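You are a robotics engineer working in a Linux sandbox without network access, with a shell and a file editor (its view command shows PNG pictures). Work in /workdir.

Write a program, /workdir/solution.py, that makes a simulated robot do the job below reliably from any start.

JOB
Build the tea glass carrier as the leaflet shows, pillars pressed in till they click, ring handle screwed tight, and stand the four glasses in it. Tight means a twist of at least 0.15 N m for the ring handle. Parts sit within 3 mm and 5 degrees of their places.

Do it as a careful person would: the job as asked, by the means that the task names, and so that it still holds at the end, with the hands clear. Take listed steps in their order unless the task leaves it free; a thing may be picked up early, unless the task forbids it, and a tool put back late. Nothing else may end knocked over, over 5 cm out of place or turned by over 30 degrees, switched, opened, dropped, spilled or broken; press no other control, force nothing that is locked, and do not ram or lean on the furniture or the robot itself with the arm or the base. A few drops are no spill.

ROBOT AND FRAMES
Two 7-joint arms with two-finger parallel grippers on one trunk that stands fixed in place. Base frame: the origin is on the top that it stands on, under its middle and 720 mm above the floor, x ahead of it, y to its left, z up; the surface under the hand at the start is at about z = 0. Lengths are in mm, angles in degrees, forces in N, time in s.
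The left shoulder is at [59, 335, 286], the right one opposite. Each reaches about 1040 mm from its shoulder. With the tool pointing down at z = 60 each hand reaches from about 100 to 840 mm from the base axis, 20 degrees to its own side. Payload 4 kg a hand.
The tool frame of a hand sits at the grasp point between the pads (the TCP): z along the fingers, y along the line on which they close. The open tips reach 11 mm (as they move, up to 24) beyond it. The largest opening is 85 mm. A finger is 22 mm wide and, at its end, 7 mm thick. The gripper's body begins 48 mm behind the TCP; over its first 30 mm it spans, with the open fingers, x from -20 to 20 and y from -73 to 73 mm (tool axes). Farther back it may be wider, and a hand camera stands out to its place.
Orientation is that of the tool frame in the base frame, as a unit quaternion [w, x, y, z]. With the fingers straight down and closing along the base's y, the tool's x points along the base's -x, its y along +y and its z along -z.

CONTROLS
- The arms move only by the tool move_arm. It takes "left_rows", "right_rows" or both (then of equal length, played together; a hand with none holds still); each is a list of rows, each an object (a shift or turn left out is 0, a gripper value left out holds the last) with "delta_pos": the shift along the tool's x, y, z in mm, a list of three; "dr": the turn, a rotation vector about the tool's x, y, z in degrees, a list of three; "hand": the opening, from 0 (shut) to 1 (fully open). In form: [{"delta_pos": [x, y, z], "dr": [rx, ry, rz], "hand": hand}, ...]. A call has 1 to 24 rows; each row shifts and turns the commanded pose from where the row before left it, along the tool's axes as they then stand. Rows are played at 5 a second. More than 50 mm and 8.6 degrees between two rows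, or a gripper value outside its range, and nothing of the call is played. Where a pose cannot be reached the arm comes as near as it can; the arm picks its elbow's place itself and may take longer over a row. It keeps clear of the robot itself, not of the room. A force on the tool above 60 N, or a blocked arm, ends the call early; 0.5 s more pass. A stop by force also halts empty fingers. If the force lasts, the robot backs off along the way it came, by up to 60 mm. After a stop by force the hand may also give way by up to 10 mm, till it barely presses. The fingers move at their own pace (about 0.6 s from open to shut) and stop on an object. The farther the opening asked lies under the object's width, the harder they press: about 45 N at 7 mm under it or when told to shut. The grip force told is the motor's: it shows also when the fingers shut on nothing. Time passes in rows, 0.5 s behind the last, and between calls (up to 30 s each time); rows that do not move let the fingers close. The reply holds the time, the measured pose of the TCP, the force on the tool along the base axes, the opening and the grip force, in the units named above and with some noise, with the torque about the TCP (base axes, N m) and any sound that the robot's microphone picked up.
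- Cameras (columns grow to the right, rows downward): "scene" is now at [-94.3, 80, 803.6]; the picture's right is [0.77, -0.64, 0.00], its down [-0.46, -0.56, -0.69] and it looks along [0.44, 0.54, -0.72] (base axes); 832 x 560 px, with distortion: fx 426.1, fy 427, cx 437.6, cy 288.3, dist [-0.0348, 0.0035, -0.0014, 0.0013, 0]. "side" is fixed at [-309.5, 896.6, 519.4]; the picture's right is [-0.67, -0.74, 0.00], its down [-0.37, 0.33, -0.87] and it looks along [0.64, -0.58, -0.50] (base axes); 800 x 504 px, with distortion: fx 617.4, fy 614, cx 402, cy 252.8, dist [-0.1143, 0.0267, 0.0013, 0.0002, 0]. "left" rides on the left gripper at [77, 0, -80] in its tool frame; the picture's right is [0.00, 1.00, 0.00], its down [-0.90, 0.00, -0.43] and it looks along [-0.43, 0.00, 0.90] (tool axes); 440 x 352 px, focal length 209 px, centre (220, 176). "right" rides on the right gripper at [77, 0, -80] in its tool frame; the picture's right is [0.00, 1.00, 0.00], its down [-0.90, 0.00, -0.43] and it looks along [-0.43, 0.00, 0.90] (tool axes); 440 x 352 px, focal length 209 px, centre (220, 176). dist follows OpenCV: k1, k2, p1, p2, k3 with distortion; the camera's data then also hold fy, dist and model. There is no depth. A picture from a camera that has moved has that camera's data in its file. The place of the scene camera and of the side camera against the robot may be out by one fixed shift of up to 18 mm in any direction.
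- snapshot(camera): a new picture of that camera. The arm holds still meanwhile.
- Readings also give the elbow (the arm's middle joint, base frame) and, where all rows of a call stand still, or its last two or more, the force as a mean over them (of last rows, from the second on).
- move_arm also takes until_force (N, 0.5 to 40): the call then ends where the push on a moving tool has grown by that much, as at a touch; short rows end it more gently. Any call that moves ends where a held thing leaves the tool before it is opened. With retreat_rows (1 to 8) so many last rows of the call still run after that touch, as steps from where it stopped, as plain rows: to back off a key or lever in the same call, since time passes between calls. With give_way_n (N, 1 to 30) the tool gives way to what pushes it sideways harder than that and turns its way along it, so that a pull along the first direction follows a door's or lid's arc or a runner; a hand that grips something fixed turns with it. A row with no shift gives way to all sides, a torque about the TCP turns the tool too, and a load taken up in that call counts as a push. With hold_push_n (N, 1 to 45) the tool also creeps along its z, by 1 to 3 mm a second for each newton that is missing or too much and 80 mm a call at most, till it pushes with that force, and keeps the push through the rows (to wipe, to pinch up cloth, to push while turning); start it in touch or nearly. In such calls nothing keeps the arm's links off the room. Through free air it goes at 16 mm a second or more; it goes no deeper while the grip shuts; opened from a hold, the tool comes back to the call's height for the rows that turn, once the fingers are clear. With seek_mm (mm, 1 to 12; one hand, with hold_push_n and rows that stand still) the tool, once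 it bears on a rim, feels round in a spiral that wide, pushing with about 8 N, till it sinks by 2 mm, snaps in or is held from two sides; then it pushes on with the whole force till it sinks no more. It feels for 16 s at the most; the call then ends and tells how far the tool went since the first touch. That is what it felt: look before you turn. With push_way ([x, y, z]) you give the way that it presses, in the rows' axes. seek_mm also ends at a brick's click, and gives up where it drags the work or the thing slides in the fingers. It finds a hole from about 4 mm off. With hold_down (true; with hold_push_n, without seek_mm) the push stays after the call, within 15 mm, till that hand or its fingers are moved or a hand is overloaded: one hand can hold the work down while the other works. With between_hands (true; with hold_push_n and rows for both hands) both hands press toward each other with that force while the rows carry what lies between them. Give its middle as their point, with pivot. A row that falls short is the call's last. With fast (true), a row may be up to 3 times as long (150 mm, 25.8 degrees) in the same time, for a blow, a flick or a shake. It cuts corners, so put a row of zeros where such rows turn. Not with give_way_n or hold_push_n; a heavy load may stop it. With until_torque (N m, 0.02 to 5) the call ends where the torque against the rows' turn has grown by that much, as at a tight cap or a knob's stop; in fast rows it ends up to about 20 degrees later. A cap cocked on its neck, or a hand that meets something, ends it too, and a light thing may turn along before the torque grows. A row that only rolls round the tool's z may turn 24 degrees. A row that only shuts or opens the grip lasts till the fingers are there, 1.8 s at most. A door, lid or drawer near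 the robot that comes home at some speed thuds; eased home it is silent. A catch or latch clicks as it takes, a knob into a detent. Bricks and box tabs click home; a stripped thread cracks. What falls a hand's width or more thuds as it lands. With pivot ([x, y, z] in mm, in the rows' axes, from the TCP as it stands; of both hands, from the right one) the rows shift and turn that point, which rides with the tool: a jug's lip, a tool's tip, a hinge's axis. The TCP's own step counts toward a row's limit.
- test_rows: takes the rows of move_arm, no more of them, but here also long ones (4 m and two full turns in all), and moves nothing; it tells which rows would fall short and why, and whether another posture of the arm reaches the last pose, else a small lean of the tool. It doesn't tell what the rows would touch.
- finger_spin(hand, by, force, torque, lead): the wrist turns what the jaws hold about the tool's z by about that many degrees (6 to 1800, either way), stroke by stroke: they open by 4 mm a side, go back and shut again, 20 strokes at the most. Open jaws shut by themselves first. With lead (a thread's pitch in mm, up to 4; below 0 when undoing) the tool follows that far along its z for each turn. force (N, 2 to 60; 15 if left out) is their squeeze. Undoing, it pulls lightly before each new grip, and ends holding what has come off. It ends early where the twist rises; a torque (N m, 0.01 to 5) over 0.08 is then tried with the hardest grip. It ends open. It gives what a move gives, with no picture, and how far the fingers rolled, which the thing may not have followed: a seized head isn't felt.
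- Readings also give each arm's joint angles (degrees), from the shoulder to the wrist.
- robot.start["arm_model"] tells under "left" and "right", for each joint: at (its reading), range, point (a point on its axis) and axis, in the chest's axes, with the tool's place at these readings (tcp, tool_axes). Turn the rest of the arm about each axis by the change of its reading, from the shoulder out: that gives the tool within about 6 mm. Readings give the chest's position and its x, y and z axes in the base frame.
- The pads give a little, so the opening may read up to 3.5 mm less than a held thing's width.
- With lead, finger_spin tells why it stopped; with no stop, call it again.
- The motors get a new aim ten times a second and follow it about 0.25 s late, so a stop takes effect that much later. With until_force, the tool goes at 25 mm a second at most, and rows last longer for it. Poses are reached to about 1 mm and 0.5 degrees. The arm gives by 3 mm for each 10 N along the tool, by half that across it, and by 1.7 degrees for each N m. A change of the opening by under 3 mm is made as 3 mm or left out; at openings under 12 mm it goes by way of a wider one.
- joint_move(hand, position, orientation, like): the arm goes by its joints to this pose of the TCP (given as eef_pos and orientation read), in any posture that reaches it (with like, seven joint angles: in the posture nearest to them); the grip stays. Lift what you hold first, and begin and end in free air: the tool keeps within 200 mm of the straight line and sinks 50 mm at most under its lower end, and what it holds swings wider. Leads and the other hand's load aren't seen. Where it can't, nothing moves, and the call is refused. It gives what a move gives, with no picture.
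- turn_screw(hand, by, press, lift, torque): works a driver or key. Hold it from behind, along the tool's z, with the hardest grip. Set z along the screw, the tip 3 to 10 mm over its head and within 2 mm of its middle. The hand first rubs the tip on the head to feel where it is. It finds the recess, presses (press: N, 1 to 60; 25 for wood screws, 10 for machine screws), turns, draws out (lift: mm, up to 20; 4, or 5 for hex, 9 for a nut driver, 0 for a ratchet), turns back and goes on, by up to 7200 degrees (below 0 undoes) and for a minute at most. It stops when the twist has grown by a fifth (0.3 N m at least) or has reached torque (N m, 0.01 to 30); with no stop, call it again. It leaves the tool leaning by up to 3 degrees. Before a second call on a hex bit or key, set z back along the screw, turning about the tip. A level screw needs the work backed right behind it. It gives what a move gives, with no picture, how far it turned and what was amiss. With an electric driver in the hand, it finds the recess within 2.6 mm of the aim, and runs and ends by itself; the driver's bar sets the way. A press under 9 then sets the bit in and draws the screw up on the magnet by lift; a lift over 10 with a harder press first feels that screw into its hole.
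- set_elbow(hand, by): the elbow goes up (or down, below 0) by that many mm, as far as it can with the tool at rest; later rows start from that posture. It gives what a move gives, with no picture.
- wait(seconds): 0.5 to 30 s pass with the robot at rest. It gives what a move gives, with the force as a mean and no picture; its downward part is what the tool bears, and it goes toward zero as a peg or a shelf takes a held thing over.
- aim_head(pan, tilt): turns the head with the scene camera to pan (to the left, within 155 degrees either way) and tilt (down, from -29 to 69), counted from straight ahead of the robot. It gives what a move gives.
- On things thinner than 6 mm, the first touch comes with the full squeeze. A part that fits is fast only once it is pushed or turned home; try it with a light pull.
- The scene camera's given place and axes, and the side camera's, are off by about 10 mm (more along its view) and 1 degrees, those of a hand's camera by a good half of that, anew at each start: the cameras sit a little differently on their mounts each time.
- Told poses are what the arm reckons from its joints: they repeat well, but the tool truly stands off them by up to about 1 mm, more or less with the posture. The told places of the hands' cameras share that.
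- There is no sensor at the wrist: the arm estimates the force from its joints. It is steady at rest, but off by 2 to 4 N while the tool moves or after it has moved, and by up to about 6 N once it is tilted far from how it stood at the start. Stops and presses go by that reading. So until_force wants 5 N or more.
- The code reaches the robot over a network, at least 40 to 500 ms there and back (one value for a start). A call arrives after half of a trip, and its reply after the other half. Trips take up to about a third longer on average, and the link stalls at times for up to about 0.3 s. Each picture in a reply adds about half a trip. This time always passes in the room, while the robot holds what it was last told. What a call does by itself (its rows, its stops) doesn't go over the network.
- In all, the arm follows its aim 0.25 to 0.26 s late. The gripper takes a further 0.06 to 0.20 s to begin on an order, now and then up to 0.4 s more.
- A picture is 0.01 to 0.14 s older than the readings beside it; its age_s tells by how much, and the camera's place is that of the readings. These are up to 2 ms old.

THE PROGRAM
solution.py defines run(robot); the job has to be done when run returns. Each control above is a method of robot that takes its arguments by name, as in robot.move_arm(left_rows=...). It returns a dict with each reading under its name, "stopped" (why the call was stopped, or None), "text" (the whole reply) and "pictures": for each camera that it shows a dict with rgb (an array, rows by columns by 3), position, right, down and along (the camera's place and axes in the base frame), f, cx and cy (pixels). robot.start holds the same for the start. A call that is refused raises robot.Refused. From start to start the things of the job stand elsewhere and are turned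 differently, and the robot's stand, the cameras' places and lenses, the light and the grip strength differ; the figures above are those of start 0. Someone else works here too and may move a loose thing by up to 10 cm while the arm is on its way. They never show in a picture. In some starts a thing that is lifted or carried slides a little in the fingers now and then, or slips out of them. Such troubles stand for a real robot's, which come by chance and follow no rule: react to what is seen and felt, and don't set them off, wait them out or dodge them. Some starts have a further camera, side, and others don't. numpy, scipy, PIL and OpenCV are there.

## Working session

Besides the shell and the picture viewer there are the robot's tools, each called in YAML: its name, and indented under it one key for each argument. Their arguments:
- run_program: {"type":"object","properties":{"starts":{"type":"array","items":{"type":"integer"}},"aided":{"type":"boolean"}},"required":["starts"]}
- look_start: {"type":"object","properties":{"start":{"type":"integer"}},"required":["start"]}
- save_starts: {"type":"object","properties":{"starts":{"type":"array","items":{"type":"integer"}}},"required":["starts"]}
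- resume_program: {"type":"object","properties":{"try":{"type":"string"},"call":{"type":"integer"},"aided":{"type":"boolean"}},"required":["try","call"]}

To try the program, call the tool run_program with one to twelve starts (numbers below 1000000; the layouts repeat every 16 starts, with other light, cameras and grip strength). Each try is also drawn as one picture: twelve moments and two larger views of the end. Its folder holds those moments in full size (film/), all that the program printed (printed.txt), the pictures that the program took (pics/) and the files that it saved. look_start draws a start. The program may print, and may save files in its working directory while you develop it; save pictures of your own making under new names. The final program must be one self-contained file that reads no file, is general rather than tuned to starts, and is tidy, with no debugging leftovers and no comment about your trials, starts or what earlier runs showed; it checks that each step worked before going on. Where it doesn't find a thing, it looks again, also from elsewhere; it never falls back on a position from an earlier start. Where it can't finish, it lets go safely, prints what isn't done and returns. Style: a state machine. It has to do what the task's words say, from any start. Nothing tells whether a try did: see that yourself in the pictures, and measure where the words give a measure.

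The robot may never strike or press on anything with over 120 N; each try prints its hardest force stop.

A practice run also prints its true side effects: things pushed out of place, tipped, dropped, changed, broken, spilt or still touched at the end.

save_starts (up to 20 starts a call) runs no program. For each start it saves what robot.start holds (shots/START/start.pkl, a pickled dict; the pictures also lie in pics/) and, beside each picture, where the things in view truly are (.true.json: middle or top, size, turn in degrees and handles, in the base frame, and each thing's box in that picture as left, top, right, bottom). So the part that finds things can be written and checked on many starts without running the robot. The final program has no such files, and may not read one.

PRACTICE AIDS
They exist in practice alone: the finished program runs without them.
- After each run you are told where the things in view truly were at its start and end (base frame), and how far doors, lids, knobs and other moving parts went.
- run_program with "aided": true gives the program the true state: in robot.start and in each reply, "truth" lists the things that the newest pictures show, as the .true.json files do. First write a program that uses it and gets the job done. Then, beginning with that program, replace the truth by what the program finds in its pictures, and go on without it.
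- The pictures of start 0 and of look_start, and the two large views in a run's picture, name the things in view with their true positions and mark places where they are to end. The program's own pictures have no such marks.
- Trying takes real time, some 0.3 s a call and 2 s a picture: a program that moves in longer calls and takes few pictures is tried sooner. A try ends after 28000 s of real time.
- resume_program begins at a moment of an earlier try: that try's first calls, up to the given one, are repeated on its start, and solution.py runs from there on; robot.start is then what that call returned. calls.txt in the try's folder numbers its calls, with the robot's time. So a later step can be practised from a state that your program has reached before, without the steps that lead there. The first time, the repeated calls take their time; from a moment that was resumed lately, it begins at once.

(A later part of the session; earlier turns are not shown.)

```bash
cd /workdir; cat o36.py; cat o46.py; cat o49.py; grep -a -n "" runs/047_start8009/log.txt | sed -n '352,440p' | cut -c1-160; cat src/45_search.py
```

```text
from vw import *
import cv2
r=sys.argv[1];F=sorted(glob.glob(r+'/view*.pkl'))
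ims=[]
for i in map(int,sys.argv[2:]):
    v=view(F[i]);im=cv2.resize(np.asarray(v.d['pic']['rgb']),None,fx=2,fy=2,interpolation=cv2.INTER_CUBIC);ims.append(im)
while len(ims)%2: ims.append(ims[0]*0)
cv2.imwrite('v/a.png',np.vstack([np.hstack(ims[i:i+2]) for i in range(0,len(ims),2)])[:,:,::-1])
import sys,glob,json,cv2,numpy as np
r=sys.argv[1];pt=np.array(eval(sys.argv[2]),float);lo,hi=int(sys.argv[3]),int(sys.argv[4]);dmax=float(sys.argv[5]) if len(sys.argv)>5 else 330
T={int(l.split()[0]):l.split()[1] for l in open(r+'/calls.txt')}
ims=[]
for f in sorted(glob.glob(r+'/pics/*_left.json'),key=lambda f:int(f.split('/')[-1].split('_')[0])):
    n=int(f.split('/')[-1].split('_')[0])
    if not lo<=n<=hi: continue
    d=json.load(open(f));R=np.c_[d['right'],d['down'],d['along']];l=(pt-d['position'])@R
    u=l[:2]/l[2]*d['f']+[220,176]
    if l[2]<0 or np.linalg.norm(l)>dmax or not(30<u[0]<410 and 20<u[1]<300): continue
    im=cv2.imread(f[:-4]+'png');s=3*np.linalg.norm(l)/250
    c=cv2.warpAffine(im,np.array([[s,0,130-s*u[0]],[0,s,130-s*u[1]]]),(260,260),flags=cv2.INTER_CUBIC)
    cv2.putText(c,'%d %s'%(n,T.get(n)),(2,14),0,0.5,(0,255,255),1);ims.append(c)
print(len(ims))
if len(ims)>30: ims=[ims[i] for i in np.linspace(0,len(ims)-1,30).astype(int)]
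while len(ims)%6: ims.append(ims[0]*0)
cv2.imwrite('v/a.png',np.vstack([np.hstack(ims[i:i+6]) for i in range(0,len(ims),6)]))
import sys,time,pickle,numpy as np,lib
from lib import *
from multiprocessing import Pool
np.set_printoptions(precision=1,suppress=True,linewidth=200)
lib.print=lambda *a,**k:None
class FakeRobot:
    Refused=RuntimeError
    def __init__(s,n): s.start=pickle.load(open(f'shots/{n}/start.pkl','rb'))
Arm.can_reach=lambda *a:True
SH={s.name:s for s in STEPS}
def scene(run,n=0):
    S=eval(open(f'runs/{run}/state{n:02d}.txt').read())
    sc=Scene(Pose(*S['board']),S['leaflet'],Pose(*S['base']));sc.loose=[Thing(SH[n],Pose(*p)) for n,p in S['loose']];sc.mounted=[Thing(SH[n],Pose(*p)) for n,p in S['mounted']]
    return sc
def one(a):
    run,bearing,rel,depth=a
    sc=scene(run);sc.loose.remove(next(t for t in sc.loose if t.shape is PILLAR))
    arm=Arm(FakeRobot(int(run.split('start')[1])%16),'left');arm.aim=Pose([400,225,200],tool_orientation(170))
    c=sc.board([*SAUCER_PLACE,-9]);out=spin(bearing)[:,0]
    for r in np.arange(110,40,-0.5):
        pose=PILLAR.resting(90,bearing+rel).shifted(c+r*out)
        ax=pose(np.linspace(-19,22,12)[:,None]*UP)
        if np.linalg.norm((ax-c)[:,:2],axis=1).min()<depth: break
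    t=Thing(PILLAR,pose);sc.loose.append(t);t0=time.time();p=plan(Space(arm,sc,0),t)
    return '%s b%d rel%d d%d r%.0f'%(run[9:],bearing,rel,depth,r)+(' NONE' if not p else ' %s st%.0f w%d yaw%d lean%d bank%d'%(p[1].name,p[0].station[2],p[0].width,p[0].yaw,p[0].lean,p[0].bank))+' %.0fs'%(time.time()-t0)
if __name__=='__main__':
    A=[(run,b,rel,d) for run in ('043_start6016','043_start6002') for b in (90,120) for rel in (90,70,110,50,130,20,160) for d in (68,62)]
    with Pool(4) as P:
        for s in P.imap(one,A): print(s,flush=True)
352:base [429.26 224.45  29.21] 0.17 sup 1.00 n 132
353:base [429.39 224.47  29.21] 0.15 sup 0.99 n 523
354:seated? pillar 5 [ 1.22 -1.6   1.31] tilt 1.8 score 0.00
355:seated? pillar 5 [ 0.02 -2.03  1.72] tilt 1.4 score 0.00
356:elbow 76 660.0 [-0.62 -0.18 -0.58] [  9.8  27.8 -36.7  87.3  17.4  70.8  71. ]
357:plate [249.6  225.45  26.31] 0.2 0.96 [249.6  225.45  25.  ]
358:   plate [249.6  225.45  25.  ] 0 1.0
359:   sleeve [458.75 106.53  34.  ] 0 0.51
360:   ring handle [511.05   7.91  13.01] 97 0.57
361:   glass [384.05 378.87  51.5 ] 0 0.72
362:   glass [289.8  357.47  51.5 ] 0 0.69
363:   glass [509.57 389.85  51.5 ] 0 0.59
364:   glass [188.21 364.33  51.51] 0 0.54
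365:   pillar [360.62  92.22  16.7 ] 89 0.47
366:   pillar [262.12 142.68  24.21] 72 0.33
367:== choose 1824.8
368:MOUNT cost 1.3238647708861906
369:== fetch 1824.8
370:refit pillar [360.73  92.25  16.3 ] d [ 0.11  0.03 -0.4 ] tilt 89.4 sup 0.96 n 184 score 0.46
371:      v234 true-est [-0.7  0.8 -0.3] tilt 90/89.4
372:MOUNT cost 1.620236469397074
373:plan MOUNT Grasp(station=array([ 0.,  0., 10.]), width=14, depth=8, yaw=180, lean=-40, bank=0, play=26)
374:refit pillar [360.81  92.22  16.73] d [ 0.08 -0.03  0.43] tilt 89.7 sup 0.96 n 235 score 0.72
375:      v235 true-est [-0.8  0.8 -0.7] tilt 90/89.7
376:refit pillar [360.79  92.25  16.63] d [-0.02  0.03 -0.09] tilt 89.7 sup 0.92 n 264 score 0.44
377:      v236 true-est [-0.8  0.8 -0.6] tilt 90/89.7
378:gripped 13.5 39.5 [-0.2 -3.6  2.3] [ 0.39 -0.03  0.26]
379:== mount 1873.5
380:held pillar [-0.63  0.   27.35] firm 0.67 slid 0.69 swung 0.60 moved 0.42 13.5
381:      v237 true-est [ 0.5 -0.6 -0. ] tilt 0/0.3 moved 1.1
382:base [429.52 225.14  29.21] 0.10 sup 0.88 n 67
383:held pillar [-0.62 -0.01 27.35] firm 0.69 slid 0.69 swung 0.63 moved 0.40 13.5
384:      v238 true-est [ 0.3 -0.4  0.1] tilt 0/0.3 moved 0.0
385:base [429.43 225.06  29.21] 0.14 sup 0.90 n 145
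386:lower [-0.23  0.17  1.69] [ 0.1 -3.6  3.8] stopped in row 4 (left hand): the force on the tool changed by as much as was asked; the commanded pose now lies 
387:press [498.6 205.3  67. ] [-3.3 -2.5 18.1] None [': snap']
388:== check 1902.6
389:base [429.34 224.44  29.22] 0.13 sup 0.98 n 354
390:seated? pillar 3 [-0.13  0.07  0.82] tilt 0.7 score 0.70
391:== choose 1919.3
392:== fetch 1919.3
393:refit pillar [262.09 143.07  23.78] d [-0.02  0.39 -0.43] tilt 75.2 sup 0.45 n 177 score 0.41
394:      v244 true-est [ 0.9 -0.1 -7.8] tilt 90/75.2
395:MOUNT cost 100.0
396:LAY cost 100.0
397:MOUNT cost 100.0
398:LAY cost 100.0
399:Setback: the hand finds no way to the pillar.
400:== recover 1935.2
401:== survey 1942.7
402:board [342.39 224.97   9.  ] 0.08270302035584075 0.8706896551724138
403:base [429.43 224.97  29.22] 0.03 sup 1.00 n 122
404:base [429.63 224.52  29.24] 0.11 sup 1.00 n 488
405:seated? pillar 5 [-0.18 -1.74  1.82] tilt 1.4 score 0.00
406:plate [249.77 225.66  25.82] 0.3 0.97 [249.77 225.66  25.  ]
407:   plate [249.77 225.66  25.  ] 0 1.0
408:   sleeve [458.72 106.77  34.  ] 0 0.57
409:   ring handle [511.79   7.77  11.64] 98 0.55
410:   glass [384.52 379.79  51.51] 0 0.71
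411:   glass [290.06 357.76  51.5 ] 0 0.7
412:   glass [508.5  389.88  51.5 ] 0 0.54
413:   glass [188.44 365.19  51.5 ] 0 0.53
414:   pillar [262.63 142.68  22.94] 77 0.37
415:== choose 2056.3
416:== fetch 2056.3
417:refit pillar [263.08 143.51  17.04] d [ 0.46  0.82 -5.91] tilt 82.9 sup 0.54 n 202 score 0.28
418:      v265 true-est [-0.1 -0.5 -2.3] tilt 90/82.9
419:MOUNT cost 100.0
420:LAY cost 100.0
421:MOUNT cost 100.0
422:LAY cost 100.0
423:Setback: the hand finds no way to the pillar.
424:== recover 2090.4
425:== survey 2097.8
426:board [342.46 224.42   9.  ] 0.0984581809044616 0.8695652173913043
427:base [429.47 224.49  29.24] 0.08 sup 1.00 n 122
428:base [429.19 224.33  29.25] 0.13 sup 0.98 n 488
429:seated? pillar 5 [-0.05 -1.84  2.29] tilt 1.4 score 0.00
430:plate [249.33 225.39  26.61] 0.3 0.95 [249.33 225.39  25.  ]
431:   plate [249.33 225.39  25.  ] 0 1.0
432:   sleeve [458.35 106.75  34.  ] 0 0.61
433:   ring handle [510.94   7.03  11.52] 101 0.53
434:   glass [384.11 379.04  51.51] 0 0.71
435:   glass [290.2  357.43  51.5 ] 0 0.69
436:   glass [508.59 390.65  51.5 ] 0 0.56
437:   glass [188.28 364.45  51.51] 0 0.54
438:   pillar [262.01 142.69  23.63] 72 0.38
439:== choose 2219.6
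440:== fetch 2219.6
def nearest_views(views, point, count=5):
    showing = [v for v in views if v.sees(point + 30 * SIDES).mean() > 0.4]
    return sorted(showing, key=lambda v: norm(v.pose.p - point))[:count]


def shows_colour(views, shape, points):
    """For each point, the share of the views in which the shape's colour shows near it."""
    grown = np.ones((15, 15), np.uint8)
    shown = sum(v.sample(cv2.dilate(v.mask(shape.measure) * v.free(), grown), points) for v in views)
    return shown / (sum(v.sample(v.free(), points) for v in views) + 0.5)


def rim_shows(views, pose):
    """The share of a glass's rim that shows as a thin dark line, which the edge of an empty hole does not."""
    shown = seen = 0
    for view in views:
        pixels = view.project(pose(GLASS.radius * circle(36) + GLASS.half * UP))
        normals = unit(np.roll(pixels, 1, 0) - np.roll(pixels, -1, 0))[:, ::-1] * [1, -1]
        profile = sample(view.measure("clear"), pixels[:, None] + np.linspace(-4, 4, 17)[:, None] * normals[:, None])
        depth = (np.minimum(profile[:, :-10], profile[:, 10:]) - profile[:, 5:-5]).max(1)
        free = sample(view.free(), pixels) > 0.99
        shown, seen = shown + (free & (depth > 6)).sum(), seen + free.sum()
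    return shown / (seen + 4)


def best_guesses(views, shape, rests, places):
    """Tries the resting poses at all these places; yields (score, pose) for the best of each patch."""
    patches = np.floor((places - places.min(0)) / 90).astype(int) @ [1, 100, 0]
    for patch in np.unique(patches):
        here = places[patches == patch]
        middle = here.mean(0)
        near = nearest_views(views, middle + 25 * UP)
        for rest in rests if len(near) > 1 else ():
            scores = agreement(near, shape, rest.shifted(middle), here - middle, 1.6)
            for _ in range(4 if shape is PILLAR else 2):
                best = here[scores.argmax()]
                yield scores.max(), rest.shifted(best)
                scores[np.linalg.norm(here - best, axis=1) < 2 * shape.radius] = -1


# ---------------------------------------------------------------------------------------------
# What is known of the scene
# ---------------------------------------------------------------------------------------------

class Thing:
    def __init__(self, shape, pose, score=1.0):
        self.shape, self.pose, self.score = shape, pose, score
        self.moves = 0              # how often the hand has set it down

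    @property
    def points(self):
        return self.pose(self.shape.skin)

    @property
    def upright(self):
        return self.pose.tilt < 12 or self.shape is PLATE

    @property
    def upended(self):
        return self.pose.tilt > 168

    @property
    def frame(self):
        """The axes against which grasps are given; a fallen thing's top lies toward their x."""
        if self.upright:
            return self.pose.R
        if self.shape is HANDLE:
            across = self.pose.R[:, 1] * np.sign(self.pose.R[:, 1] @ np.cross(UP, self.pose.axis))
            return np.c_[unit(np.cross(across, UP)), across, unit(np.cross(np.cross(across, UP), across))]
        return spin(heading(self.pose.axis))


def off_seat(glass):
    """How far a glass in the carrier stands off the middle of its seat, in the base's frame."""
    return (glass.pose.p - SEAT_OFFSET * np.sign(glass.pose.p)) * [1, 1, 0]


class Scene:
    def __init__(self, board, leaflet, base):
        self.board, self.leaflet, self.base = board, leaflet, base
        self.saucer = Thing(SAUCER, board * Pose(SAUCER_PLACE))
        self.loose = []
        self.mounted = []           # things with their poses in the base's frame
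        self.taken = []             # sets of points where the held thing could not be set down

    @property
    def plate(self):
        """The plate, once it is on the carrier."""
        return next((t for t in self.mounted if t.shape is PLATE), None)

    @property
    def glasses(self):
        """The glasses that stand in the carrier."""
        return [t for t in self.mounted if t.shape is GLASS]

    def things(self):
        return (self.loose + [Thing(BASE, self.base)] +
                [Thing(t.shape, self.base * t.pose) for t in self.mounted])

    def floor(self, points):
        """The height of the board or the table under these points."""
        return BOARD_HEIGHT * within(self.board.inverse()(points), BOARD_HALF)

    def level(self, points):
        """The height of whatever a thing would rest on at these points."""
        local, z = self.board.inverse()(points), self.floor(points)
        for middle, half, height in [RACK] + RAILS:
            z = np.where(within(local - [*middle, 0], half), BOARD_HEIGHT + height, z)
        z = z - PIN_LENGTH * (np.linalg.norm(abs(local[..., :2] - RACK[0]) - RACK_HOLE_OFFSET, axis=-1) < 8)
        for thing in self.things():
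            if thing.shape in (BASE, PLATE):
                local = thing.pose.inverse()(points)
                solid = Plate.pattern(local)[0] if thing.shape is PLATE else within(local, SQUARE)
                z = np.where(solid, np.maximum(z, round(thing.pose.p[2])), z)
        return z

    def before_leaflet(self, points):
        """How far these points are in front of the leaflet's face."""
        x, y, z = np.moveaxis(self.board.inverse()(points), -1, 0)
        lean = np.radians(LEAFLET_LEAN)
        front = (self.leaflet - x) * np.cos(lean) + (z + BOARD_HEIGHT) * np.sin(lean)
        return np.maximum(front, abs(y) - LEAFLET_HALF_WIDTH)

    def obstacles(self, without=None):
        leaflet = Pose([self.leaflet, 0, -BOARD_HEIGHT], rotation([0, LEAFLET_LEAN - 90, 0]))
        ledges = np.vstack([rectangle_edge(BOARD_HALF, 70)[:, 0]] +
                           [block_points(*block, 8) for block in [RACK] + RAILS])
        fixed = [ledges - 1.5 * UP,         # the fingertips may skim over these
                 leaflet(rectangle_points((LEAFLET_LENGTH / 2, LEAFLET_HALF_WIDTH), 11) + [LEAFLET_LENGTH / 2, 0, 0])]
        fixed += [block_points(middle, half, height, 17 if height > 50 else 7) - BOARD_HEIGHT * UP
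                  for middle, half, height in TEA_THINGS]
        things = [t.points for t in self.things() + [self.saucer] if t is not without]
        return np.vstack([self.board(np.vstack(fixed))] + things + self.taken)

    def seats(self, shape, step=15):
        """The free places of this part, as poses in the base's frame."""
        places = {PILLAR: SOCKET_OFFSET * SIDES + (PILLAR.half - PIN_LENGTH) * UP, PLATE: [PLATE_LEVEL * UP],
                  SLEEVE: [(PLATE_LEVEL + SLEEVE.half) * UP], HANDLE: [(SLEEVE_LEVEL + HANDLE.half) * UP],
                  GLASS: SEAT_OFFSET * CORNERS + GLASS.half * UP}[shape]
        taken = [t.pose.p for t in self.mounted if t.shape is shape]
        return [Pose(p, spin(yaw)) for p in places if all(norm(p - q) > 20 for q in taken)
                for yaw in range(0, 360, max(step, 90) if shape is PLATE else step)]

    def missing(self, shape):
        """How many things of this shape are not accounted for."""
        return STEPS.count(shape) - sum(t.shape is shape for t in self.loose + self.mounted)

    def neighbour(self, thing):
        """The nearest loose thing of another kind that crowds this one and has not been moved yet, or None."""
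        gaps = {t: cdist(t.points, thing.points).min() for t in self.loose
                if t.shape not in (thing.shape, PLATE) and not t.moves}
        return min((t for t in gaps if gaps[t] < 60), key=gaps.get, default=None)

    def at_saucer(self, thing):
        """Whether a thing has rolled under the saucer's rim, or too near it for a finger to get between."""
        return cdist(thing.points[:, :2], [self.saucer.pose.p[:2]]).min() < SAUCER.radius + 16

    def refit_saucer(self, views):
        sighting = fit_pose(views, SAUCER, self.saucer.pose, LEVEL, (20, 14, 8, 4, 2))
        print('saucer', sighting.pose.p, sighting.pose.p - self.saucer.pose.p, sighting.support, sighting.seen)  # DEV
        if sighting.support > 0.4:
            self.saucer.pose = sighting.pose

    def sight(self, views, mark, reaches):
        """Fits the base or the plate, given in the base's frame, past the parts that stand above it."""
        above = [self.base(t.points) for t in self.mounted
                 if t.shape is GLASS or t.shape is not PLATE and t.pose.p[2] > mark.pose.p[2]]
        return fit_pose([v.past(above) for v in views], mark.shape, self.base * mark.pose, LEVEL, reaches)

    def refit_base(self, views):
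        """Measures the carrier's place again, by the plate where that is on; returns whether it is there."""
        marks = [Thing(BASE, Pose())] + [Thing(PLATE, Pose(PLATE_LEVEL * UP))] * (not self.seats(PILLAR))
        for mark in [self.plate] if self.plate else marks:
            sighting = self.sight(views, mark, (6, 3, 2))
            print('base', sighting.pose.p, '%.2f sup %.2f n %d' % (sighting.pose.yaw, sighting.support, sighting.seen))  # DEV
            if sighting.support > 0.45:
                self.base = sighting.pose * mark.pose.inverse()
                return True
        return False

    def refit_plate(self, views):
        """Measures where the plate has come to lie within its play on the pillars."""
        base = self.sight(views, Thing(COVERED_BASE, Pose()), (3, 2, 2))
        plate = base.pose.inverse() * self.base * self.plate.pose
        print('plate play', plate.p, plate.yaw, base.support, base.seen)  # DEV
        if base.support > 0.7 and base.seen > 30 and norm(plate.p[:2]) < 1.8:
            self.base, self.plate.pose = base.pose, plate

    def locate_base(self, view):
        """Finds the carrier, also where it has been moved; returns whether it did."""
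        if self.refit_base([view]):
            return True
        known = self.base
        shape, level = (PLATE, PLATE_LEVEL) if self.plate else (BASE, 0)
        for floor in (BOARD_HEIGHT, 0):
            _, top = spot(view, shape, floor + BASE_HEIGHT + level)
            self.base = Pose(top.p - level * UP, spin(known.yaw + wrapped(4 * (top.yaw - known.yaw)) / 4))
            if self.refit_base([view]):
                return True
        self.base = known
        return False

    def seated(self, views, shape, seats, within_mm=3.0):
        """The part, in the base's frame, if the pictures show it in one of these seats."""
        near = nearest_views(views, self.base(seats[0].p))
        if not near:
            return None
        seat = max(seats, key=lambda seat: agreement_at(near, shape, self.base * seat))
        pose = self.base * seat
        seen = fit_pose(near, shape, pose, (1, 1, within_mm / 2, 1.5, 1.5, 6)).pose
        print('seated?', shape.name, len(near), seen.p - pose.p, 'tilt %.1f score %.2f' % (seen.tilt, agreement_at(near, shape, seen)))  # DEV
        shows = rim_shows(near, seen) > 0.33 if shape is GLASS else agreement_at(near, shape, seen) > 0.2
        if shape is GLASS: print('rim %.2f' % rim_shows(near, seen))  # DEV
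        if shows and norm(seen.p - pose.p) < within_mm and seen.tilt < 5:
            return Thing(shape, Pose(seat.p, spin(seen.yaw - self.base.yaw)))
        return None

    def review(self, views):
        """Strikes off the glasses that the pictures no longer show in the carrier, and measures the others."""
        self.mounted = [t for t in self.mounted if t.shape is not GLASS or self.seated(views, GLASS, [t.pose])]
        for glass in self.glasses:
            rim = fit_pose(views, RIM, self.base * glass.pose, LEVEL, (6, 4, 3, 3))
            if rim.support > 0.35:
                glass.pose = self.base.inverse() * rim.pose
            print('off seat', glass.pose.p, off_seat(glass), 'sup %.2f' % rim.support)  # DEV

    def mimics_glass(self, thing):
        """Whether what was taken for a loose glass is one of the tea things, or a hole in the plate."""
        local = self.board.inverse()(thing.points)
        plates = [t.pose.inverse()(thing.pose.p) for t in self.things() if t.shape is PLATE]
        return (any(within(local - [*middle, 0], half).mean() > 0.3 for middle, half, _ in TEA_THINGS) or
                norm((thing.pose.p - self.saucer.pose.p)[:2]) < SAUCER.radius + 10 or
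                (thing.upright or thing.upended) and any(within(place, SQUARE) for place in plates))

    def fits_in(self, thing):
        """Whether a thing could really rest like this."""
        shape, points = thing.shape, thing.points
        on_its_pin = shape is PILLAR and thing.upright
        above = points[:, 2] - self.level(thing.pose.p if on_its_pin else points)
        if np.percentile(above, 8) < -4 or above.min() > 5:
            return False
        if 15 < thing.pose.tilt < 65 and cdist(points[points[:, 2] > thing.pose.p[2]], self.obstacles()).min() > 12:
            return False
        others = self.things()
        if shape is GLASS and self.mimics_glass(thing):
            return False
        if on_its_pin and cdist([thing.pose.p[:2]], self.base(SOCKET_OFFSET * SIDES)[:, :2]).min() < 6:
            return False
        return (self.before_leaflet(points).min() > -7 and
                sum(shape.contains(thing.pose.inverse()(t.points), 2.5).sum() for t in others) < 12 and
                not any(t.shape is shape and norm(t.pose.p - thing.pose.p) < 1.6 * shape.radius for t in others))

    def find_plate(self, views):
        """Adds the plate to the loose things, however it lies."""
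        best = Sighting(None, 0.4, 0)
        most_teal = sorted(views, key=lambda v: -v.mask("teal").sum())
        for view, z in itertools.product(most_teal[:4:3] + views[:1], (22, 70)):
            guess = spot(view, PLATE, z)[1]
            if len(near := nearest_views(views, guess.p, 8)) > 1 and self.before_leaflet(guess.p) > 30:
                sighting = fit_pose(near, PLATE, guess, (10, 10, 15, 10, 10, 6), (14, 10, 6, 4, 3, 2))
                best = max(best, sighting, key=lambda s: s.support)
        if best.pose:
            flat = Pose(best.pose.p, spin(best.pose.yaw))
            flat = flat.at_height(self.level(flat(PLATE.skin)).max() + PLATE_THICKNESS)
            print('plate', best.pose.p, '%.1f %.2f' % (best.pose.tilt, best.support), flat.p)  # DEV
            lies_flat = best.pose.tilt < 1.5 and norm(flat.p - best.pose.p) < 2
            self.loose.append(Thing(PLATE, flat if lies_flat else best.pose))

    def search(self, views):
        """Looks in the pictures for all that is not accounted for, first for what shows clearly."""
        if self.missing(PLATE):
            self.find_plate(views)
        for sure, shape in itertools.product((True, False), (PILLAR, SLEEVE, HANDLE, GLASS)):
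            if self.missing(shape):
                self.find(views, shape, SURE_SCORE if sure else shape.least_score)

    def past_lookalikes(self, views, shape):
        """The views, with the known things of this shape's colour blanked out."""
        known = [t.points for t in self.things() if t.shape.measure == shape.measure != "clear"]
        return [v.past(known) for v in views] if known else views

    def find(self, views, shape, least):
        """Adds the missing things of this shape to the loose ones, as far as the pictures bear them out."""
        grid = level_grid(self.board.p, 340, 3.5 if shape is GLASS else 2.5, 0).reshape(-1, 3)
        grid = grid[(self.before_leaflet(grid) > -5) & within(self.board.inverse()(grid), np.add(BOARD_HALF, 130))]
        levels = self.level(grid + np.vstack([0 * UP, shape.half / 2 * SIDES])[:, None])
        candidates = []
        for tilts in shape.tilts:
            guesses, rest = [], self.past_lookalikes(views, shape)
            for level in np.unique(levels):
                places = grid[(levels == level).any(0)] + level * UP
                if shape is not GLASS:
                    middles = places + shape.half * UP * (0.4 if tilts[0] else 1)
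                    places = places[shows_colour(rest, shape, middles) > 0.4]
                if len(places):
                    guesses += best_guesses(rest, shape, shape.rests(tilts), places)
            candidates += self.fit_guesses(rest, shape, guesses)
            bar = least if tilts is shape.tilts[-1] else SURE_SCORE
            for thing in sorted(candidates, key=lambda t: -t.score):
                if self.missing(shape) and thing.score > bar and self.fits_in(thing):
                    near = self.past_lookalikes(nearest_views(views, thing.pose.p), shape)
                    if agreement_at(near, shape, thing.pose) > shape.least_score:
                        self.loose.append(thing)
            if not self.missing(shape):
                break

    def fit_guesses(self, views, shape, guesses):
        """The things that the best of these guesses give when they are fitted to the pictures."""
        tried, fitted = [], []
        for score, pose in sorted(guesses, key=lambda guess: -guess[0]):
            if score < 0.45 * shape.least_score or len(tried) == 10 * self.missing(shape) + 10:
                break
            if sum(norm(pose.p - p) < 1.5 * shape.radius for p in tried) < 4 and self.before_leaflet(pose.p) > 0:
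                tried.append(pose.p)
                near = nearest_views(views, pose.p)
                if len(near) > 1:
                    sighting = fit_pose(near, shape, pose, LEVEL if pose.tilt < 1 else LOOSE)
                    fitted.append(Thing(shape, sighting.pose, agreement_at(near, shape, sighting.pose)))
        return fitted
```

```bash
cd /workdir; python3 o36.py runs/047_start8009 184 186 244 265; cat src/35_shapes.py | head -220
```

```text
# ---------------------------------------------------------------------------------------------
# Shapes. An outline is an array of (point, direction along the edge, direction outward), in the
# shape's own frame and for an eye in that frame; the shape's measure falls going outward.
# ---------------------------------------------------------------------------------------------

INWARD = np.array([[1], [1], [-1]])


def round_edge(centre, radius, count):
    radial = circle(count)
    return np.stack([centre + radius * radial, np.cross(UP, radial), radial], axis=1)


def straight_edge(start, end, outward, count):
    points = np.linspace(start, end, 2 * count + 1)[1::2]
    return np.stack(np.broadcast_arrays(points, unit(end - start), outward), axis=1)


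def rectangle_edge(half, count):
    corners = CORNERS * [*half, 0]
    return np.vstack([straight_edge(corners[k - 1], corners[k], SIDES[k], count) for k in range(4)])


def rectangle_points(half, spacing):
    x, y = np.meshgrid(*(np.linspace(-h, h, int(2 * h / spacing) + 2) for h in half))
    return np.c_[x.ravel(), y.ravel(), np.zeros(x.size)]


def block_points(middle, half, height, spacing):
    """Points on the top and the sides of a block that stands on the level 0."""
    top = rectangle_points(half, spacing)
    rim = top[~within(top, np.subtract(half, 1))]
    return np.vstack([top] + [rim - drop * UP for drop in np.arange(spacing, height, spacing)]) + [*middle, height]


def within(points, half):
    return (abs(points[..., :2]) < half).all(-1)


def in_discs(points, radius):
    return np.linalg.norm(abs(points[..., :2]) - SEAT_OFFSET, axis=-1) < radius


class Board:
    """Like the base and the plate, it has its origin in the middle of its top."""
    name, measure, size = "board", "light", 235

    @staticmethod
    def pattern(points):
        """Where it shows its colour and where it does not."""
        inside = within(points, BOARD_HALF)
        return inside & ~within(points, np.subtract(BOARD_HALF, 15)), ~inside & within(points, np.add(BOARD_HALF, 15))

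    @staticmethod
    def outline(eye):
        return rectangle_edge(BOARD_HALF, 30)


class Base:
    name, measure, size = "base", "light", 84
    skin = np.vstack([rectangle_points((SQUARE, SQUARE), 9)] +
                     [ROD_RADIUS * SIDES + z * UP for z in np.linspace(0, ROD_HEIGHT, 20)])

    @staticmethod
    def pattern(points):
        cork = in_discs(points, CORK_RADIUS)
        return cork, within(points, SQUARE) & ~cork

    @staticmethod
    def outline(eye):
        corks = [round_edge(SEAT_OFFSET * c, CORK_RADIUS, 28) for c in CORNERS]
        sockets = [round_edge(SOCKET_OFFSET * s, SOCKET_RADIUS, 10) * INWARD for s in SIDES]
        return np.vstack(corks + sockets)


class CoveredBase(Base):
    """The base as it shows through the holes of the plate."""

    @staticmethod
    def outline(eye):
        edges = Base.outline(eye)
        passes = [edges[:, 0] + (eye - edges[:, 0]) * z / eye[2] for z in (PLATE_LEVEL - PLATE_THICKNESS, PLATE_LEVEL)]
        return edges[np.all([in_discs(p, BIG_HOLE_RADIUS - 3) | ~within(p, SQUARE + 3) for p in passes], axis=0)]


class Plate:
    name, measure, size, radius, least_score = "plate", "teal", 84, SQUARE, 0.33
    skin = np.vstack([[p for p in rectangle_points((SQUARE, SQUARE), 9) if not in_discs(p, BIG_HOLE_RADIUS)],
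                      rectangle_edge((SQUARE, SQUARE), 10)[:, 0] - PLATE_THICKNESS * UP])

    @staticmethod
    def pattern(points):
        body = within(points, SQUARE) & ~in_discs(points, BIG_HOLE_RADIUS)
        return body, ~body & within(points, SQUARE + 9)

    @staticmethod
    def outline(eye):
        edges = np.vstack([round_edge(SEAT_OFFSET * c, BIG_HOLE_RADIUS, 28) * INWARD for c in CORNERS] +
                          [rectangle_edge((SQUARE, SQUARE), 12)])
        wall_shows = ((eye - edges[:, 0]) * edges[:, 2]).sum(1) > 0
        edges[wall_shows, 0, 2] -= PLATE_THICKNESS
        return edges


class Turned:
    """A part made of cones (low z, low radius, high z, high radius), with its origin at mid-length."""

    def __init__(self, name, measure, cones, tilts):
        self.name, self.measure, self.cones = name, measure, cones
        self.tilts = tilts          # at rest, the likeliest group first
        self.least_score = 0.33 if measure == "clear" else 0.2
        self.half = -cones[0][0]
        self.radius = max(max(r0, r1) for _, r0, _, r1 in cones)

    def pieces(self, eye):
        for z0, r0, z1, r1 in self.cones:
            slope, bearing = (r1 - r0) / (z1 - z0), heading(eye)
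            limit = (r0 + slope * (eye[2] - z0)) / max(norm(eye[:2]), 1e-6)
            for z, r, end_shows in ((z0, r0, eye[2] < z0), (z1, r1, eye[2] > z1)):
                edge = round_edge(z * UP, r, int(10 + r))
                side_shows = edge[:, 2] @ spin(bearing)[:, 0] > limit
                edge[:, 2] += (z - (z0 + z1) / 2) / (z1 - z0) * UP * side_shows[:, None]
                yield edge if self.measure == "clear" and z == z1 else edge[side_shows != end_shows]
            for sign in (-1, 1) if abs(limit) < 1 else ():
                out = spin(bearing + sign * np.degrees(np.arccos(limit)))[:, 0]
                length = (z1 - z0) * np.sqrt(1 - unit(eye)[2] ** 2)
                yield straight_edge(r0 * out + z0 * UP, r1 * out + z1 * UP, out, int(length / 5 + 1))

    def contains(self, points, margin=0.4):
        r, z = np.hypot(points[..., 0], points[..., 1]), points[..., 2]
        return np.any([(abs(2 * z - z0 - z1) < z1 - z0 - margin) & (r < np.interp(z, (z0, z1), (r0, r1)) - margin)
                       for z0, r0, z1, r1 in self.cones], axis=0)

    def outline(self, eye):
        edges = np.vstack(list(self.pieces(eye)))
        if self.measure == "clear":
            return edges
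        rays = edges[:, :1] + np.linspace(-60, 60, 49)[:, None] * unit(edges[:, :1] - eye)
        return edges[~self.contains(rays).any(1)]

    @cached_property
    def skin(self):
        """Points that cover the surface."""
        return np.vstack([r * circle(int(6 + r / 2)) + z * UP for z0, r0, z1, r1 in self.cones
                          for z, r in np.linspace((z0, r0), (z1, r1), int((z1 - z0) / 9 + 2))])

    def resting(self, tilt, bearing):
        """Its pose when it rests on the origin, with its top tilted toward the bearing."""
        pose = Pose(R=spin(bearing) @ rotation([0, tilt, 0]))
        return pose.raised(-pose(self.skin)[:, 2].min())

    def rests(self, tilts):
        return [self.resting(tilt, bearing) for tilt in tilts
                for bearing in range(0, 360 if tilt % 180 else 180 if self is HANDLE else 1, 15)]


class Handle(Turned):
    """The hub with the ring on top of it, in its yz plane."""

    RING_Z, RING_RADIUS, WIRE_RADIUS = 6.5, 19.0, 3.3

    def wire(self, count):
        radial = circle(count)[:, [2, 0, 1]]
        return self.RING_Z * UP + self.RING_RADIUS * radial, np.cross([1, 0, 0], radial)

    def pieces(self, eye):
        yield from super().pieces(eye)
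        middle, along = self.wire(28)
        across = unit(np.cross(along, middle - eye))
        for out in (across, -across):
            yield np.stack([middle + self.WIRE_RADIUS * out, along, out], axis=1)

    def contains(self, points, margin=0.4):
        off_ring = np.hypot(points[..., 1], points[..., 2] - self.RING_Z) - self.RING_RADIUS
        return super().contains(points, margin) | (np.hypot(off_ring, points[..., 0]) < self.WIRE_RADIUS - margin)

    @cached_property
    def skin(self):
        middle, _ = self.wire(16)
        return np.vstack([Turned.skin.func(self)] + [middle + [x, 0, 0] for x in (-3.5, 3.5)] +
                         [middle + self.WIRE_RADIUS * unit(middle - self.RING_Z * UP)])


class Rim:
    """The rim of a glass, in the glass's frame; it shows as a thin dark line."""
    measure = "clear"

    @staticmethod
    def outline(eye):
        return round_edge((GLASS.half - 1) * UP, GLASS.radius - 0.8, 48)


class Saucer:
    """The saucer beside the pillars' rack, with its origin in the middle of its rim."""
    measure, radius = "light", 67.0
    skin = np.vstack([r * circle(int(r) + 1) for r in np.linspace(0, radius, 11)] + [55 * circle(50) - 8 * UP])

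    def outline(self, eye):
        return round_edge(0 * UP, self.radius, 48)


BOARD, BASE, COVERED_BASE, PLATE, RIM, SAUCER = Board(), Base(), CoveredBase(), Plate(), Rim(), Saucer()
PILLAR = Turned("pillar", "brass", [(-28.5, 3, -26.5, 4.3), (-26.5, 4.3, -19, 4.3), (-19, 7, 22, 7),
                                    (22, 3, 26.5, 3), (26.5, 3, 28.5, 1.3)], [(0,), (90, 68, 112)])
SLEEVE = Turned("sleeve", "red", [(-25, 9, -23, 11), (-23, 11, 23, 11), (23, 11, 25, 9)], [(90, 0)])
HANDLE = Handle("ring handle", "brass", [(-30, 12.5, -14.7, 12.5)], [(103, 91, 0)])
GLASS = Turned("glass", "clear", [(-42.5, 20, 42.5, 27)], [(0,), (85, 45, 180)])
STEPS = [PILLAR] * 4 + [PLATE, SLEEVE, HANDLE] + [GLASS] * 4


# ---------------------------------------------------------------------------------------------
# Matching shapes to pictures
# ---------------------------------------------------------------------------------------------

Trace = namedtuple("Trace", "points pixels normals expected")
Sighting = namedtuple("Sighting", "pose support seen")
SURE_SCORE = 0.43           # of agreement(); under its least_score a shape is taken not to be there


def seen_outline(view, shape, pose):
```

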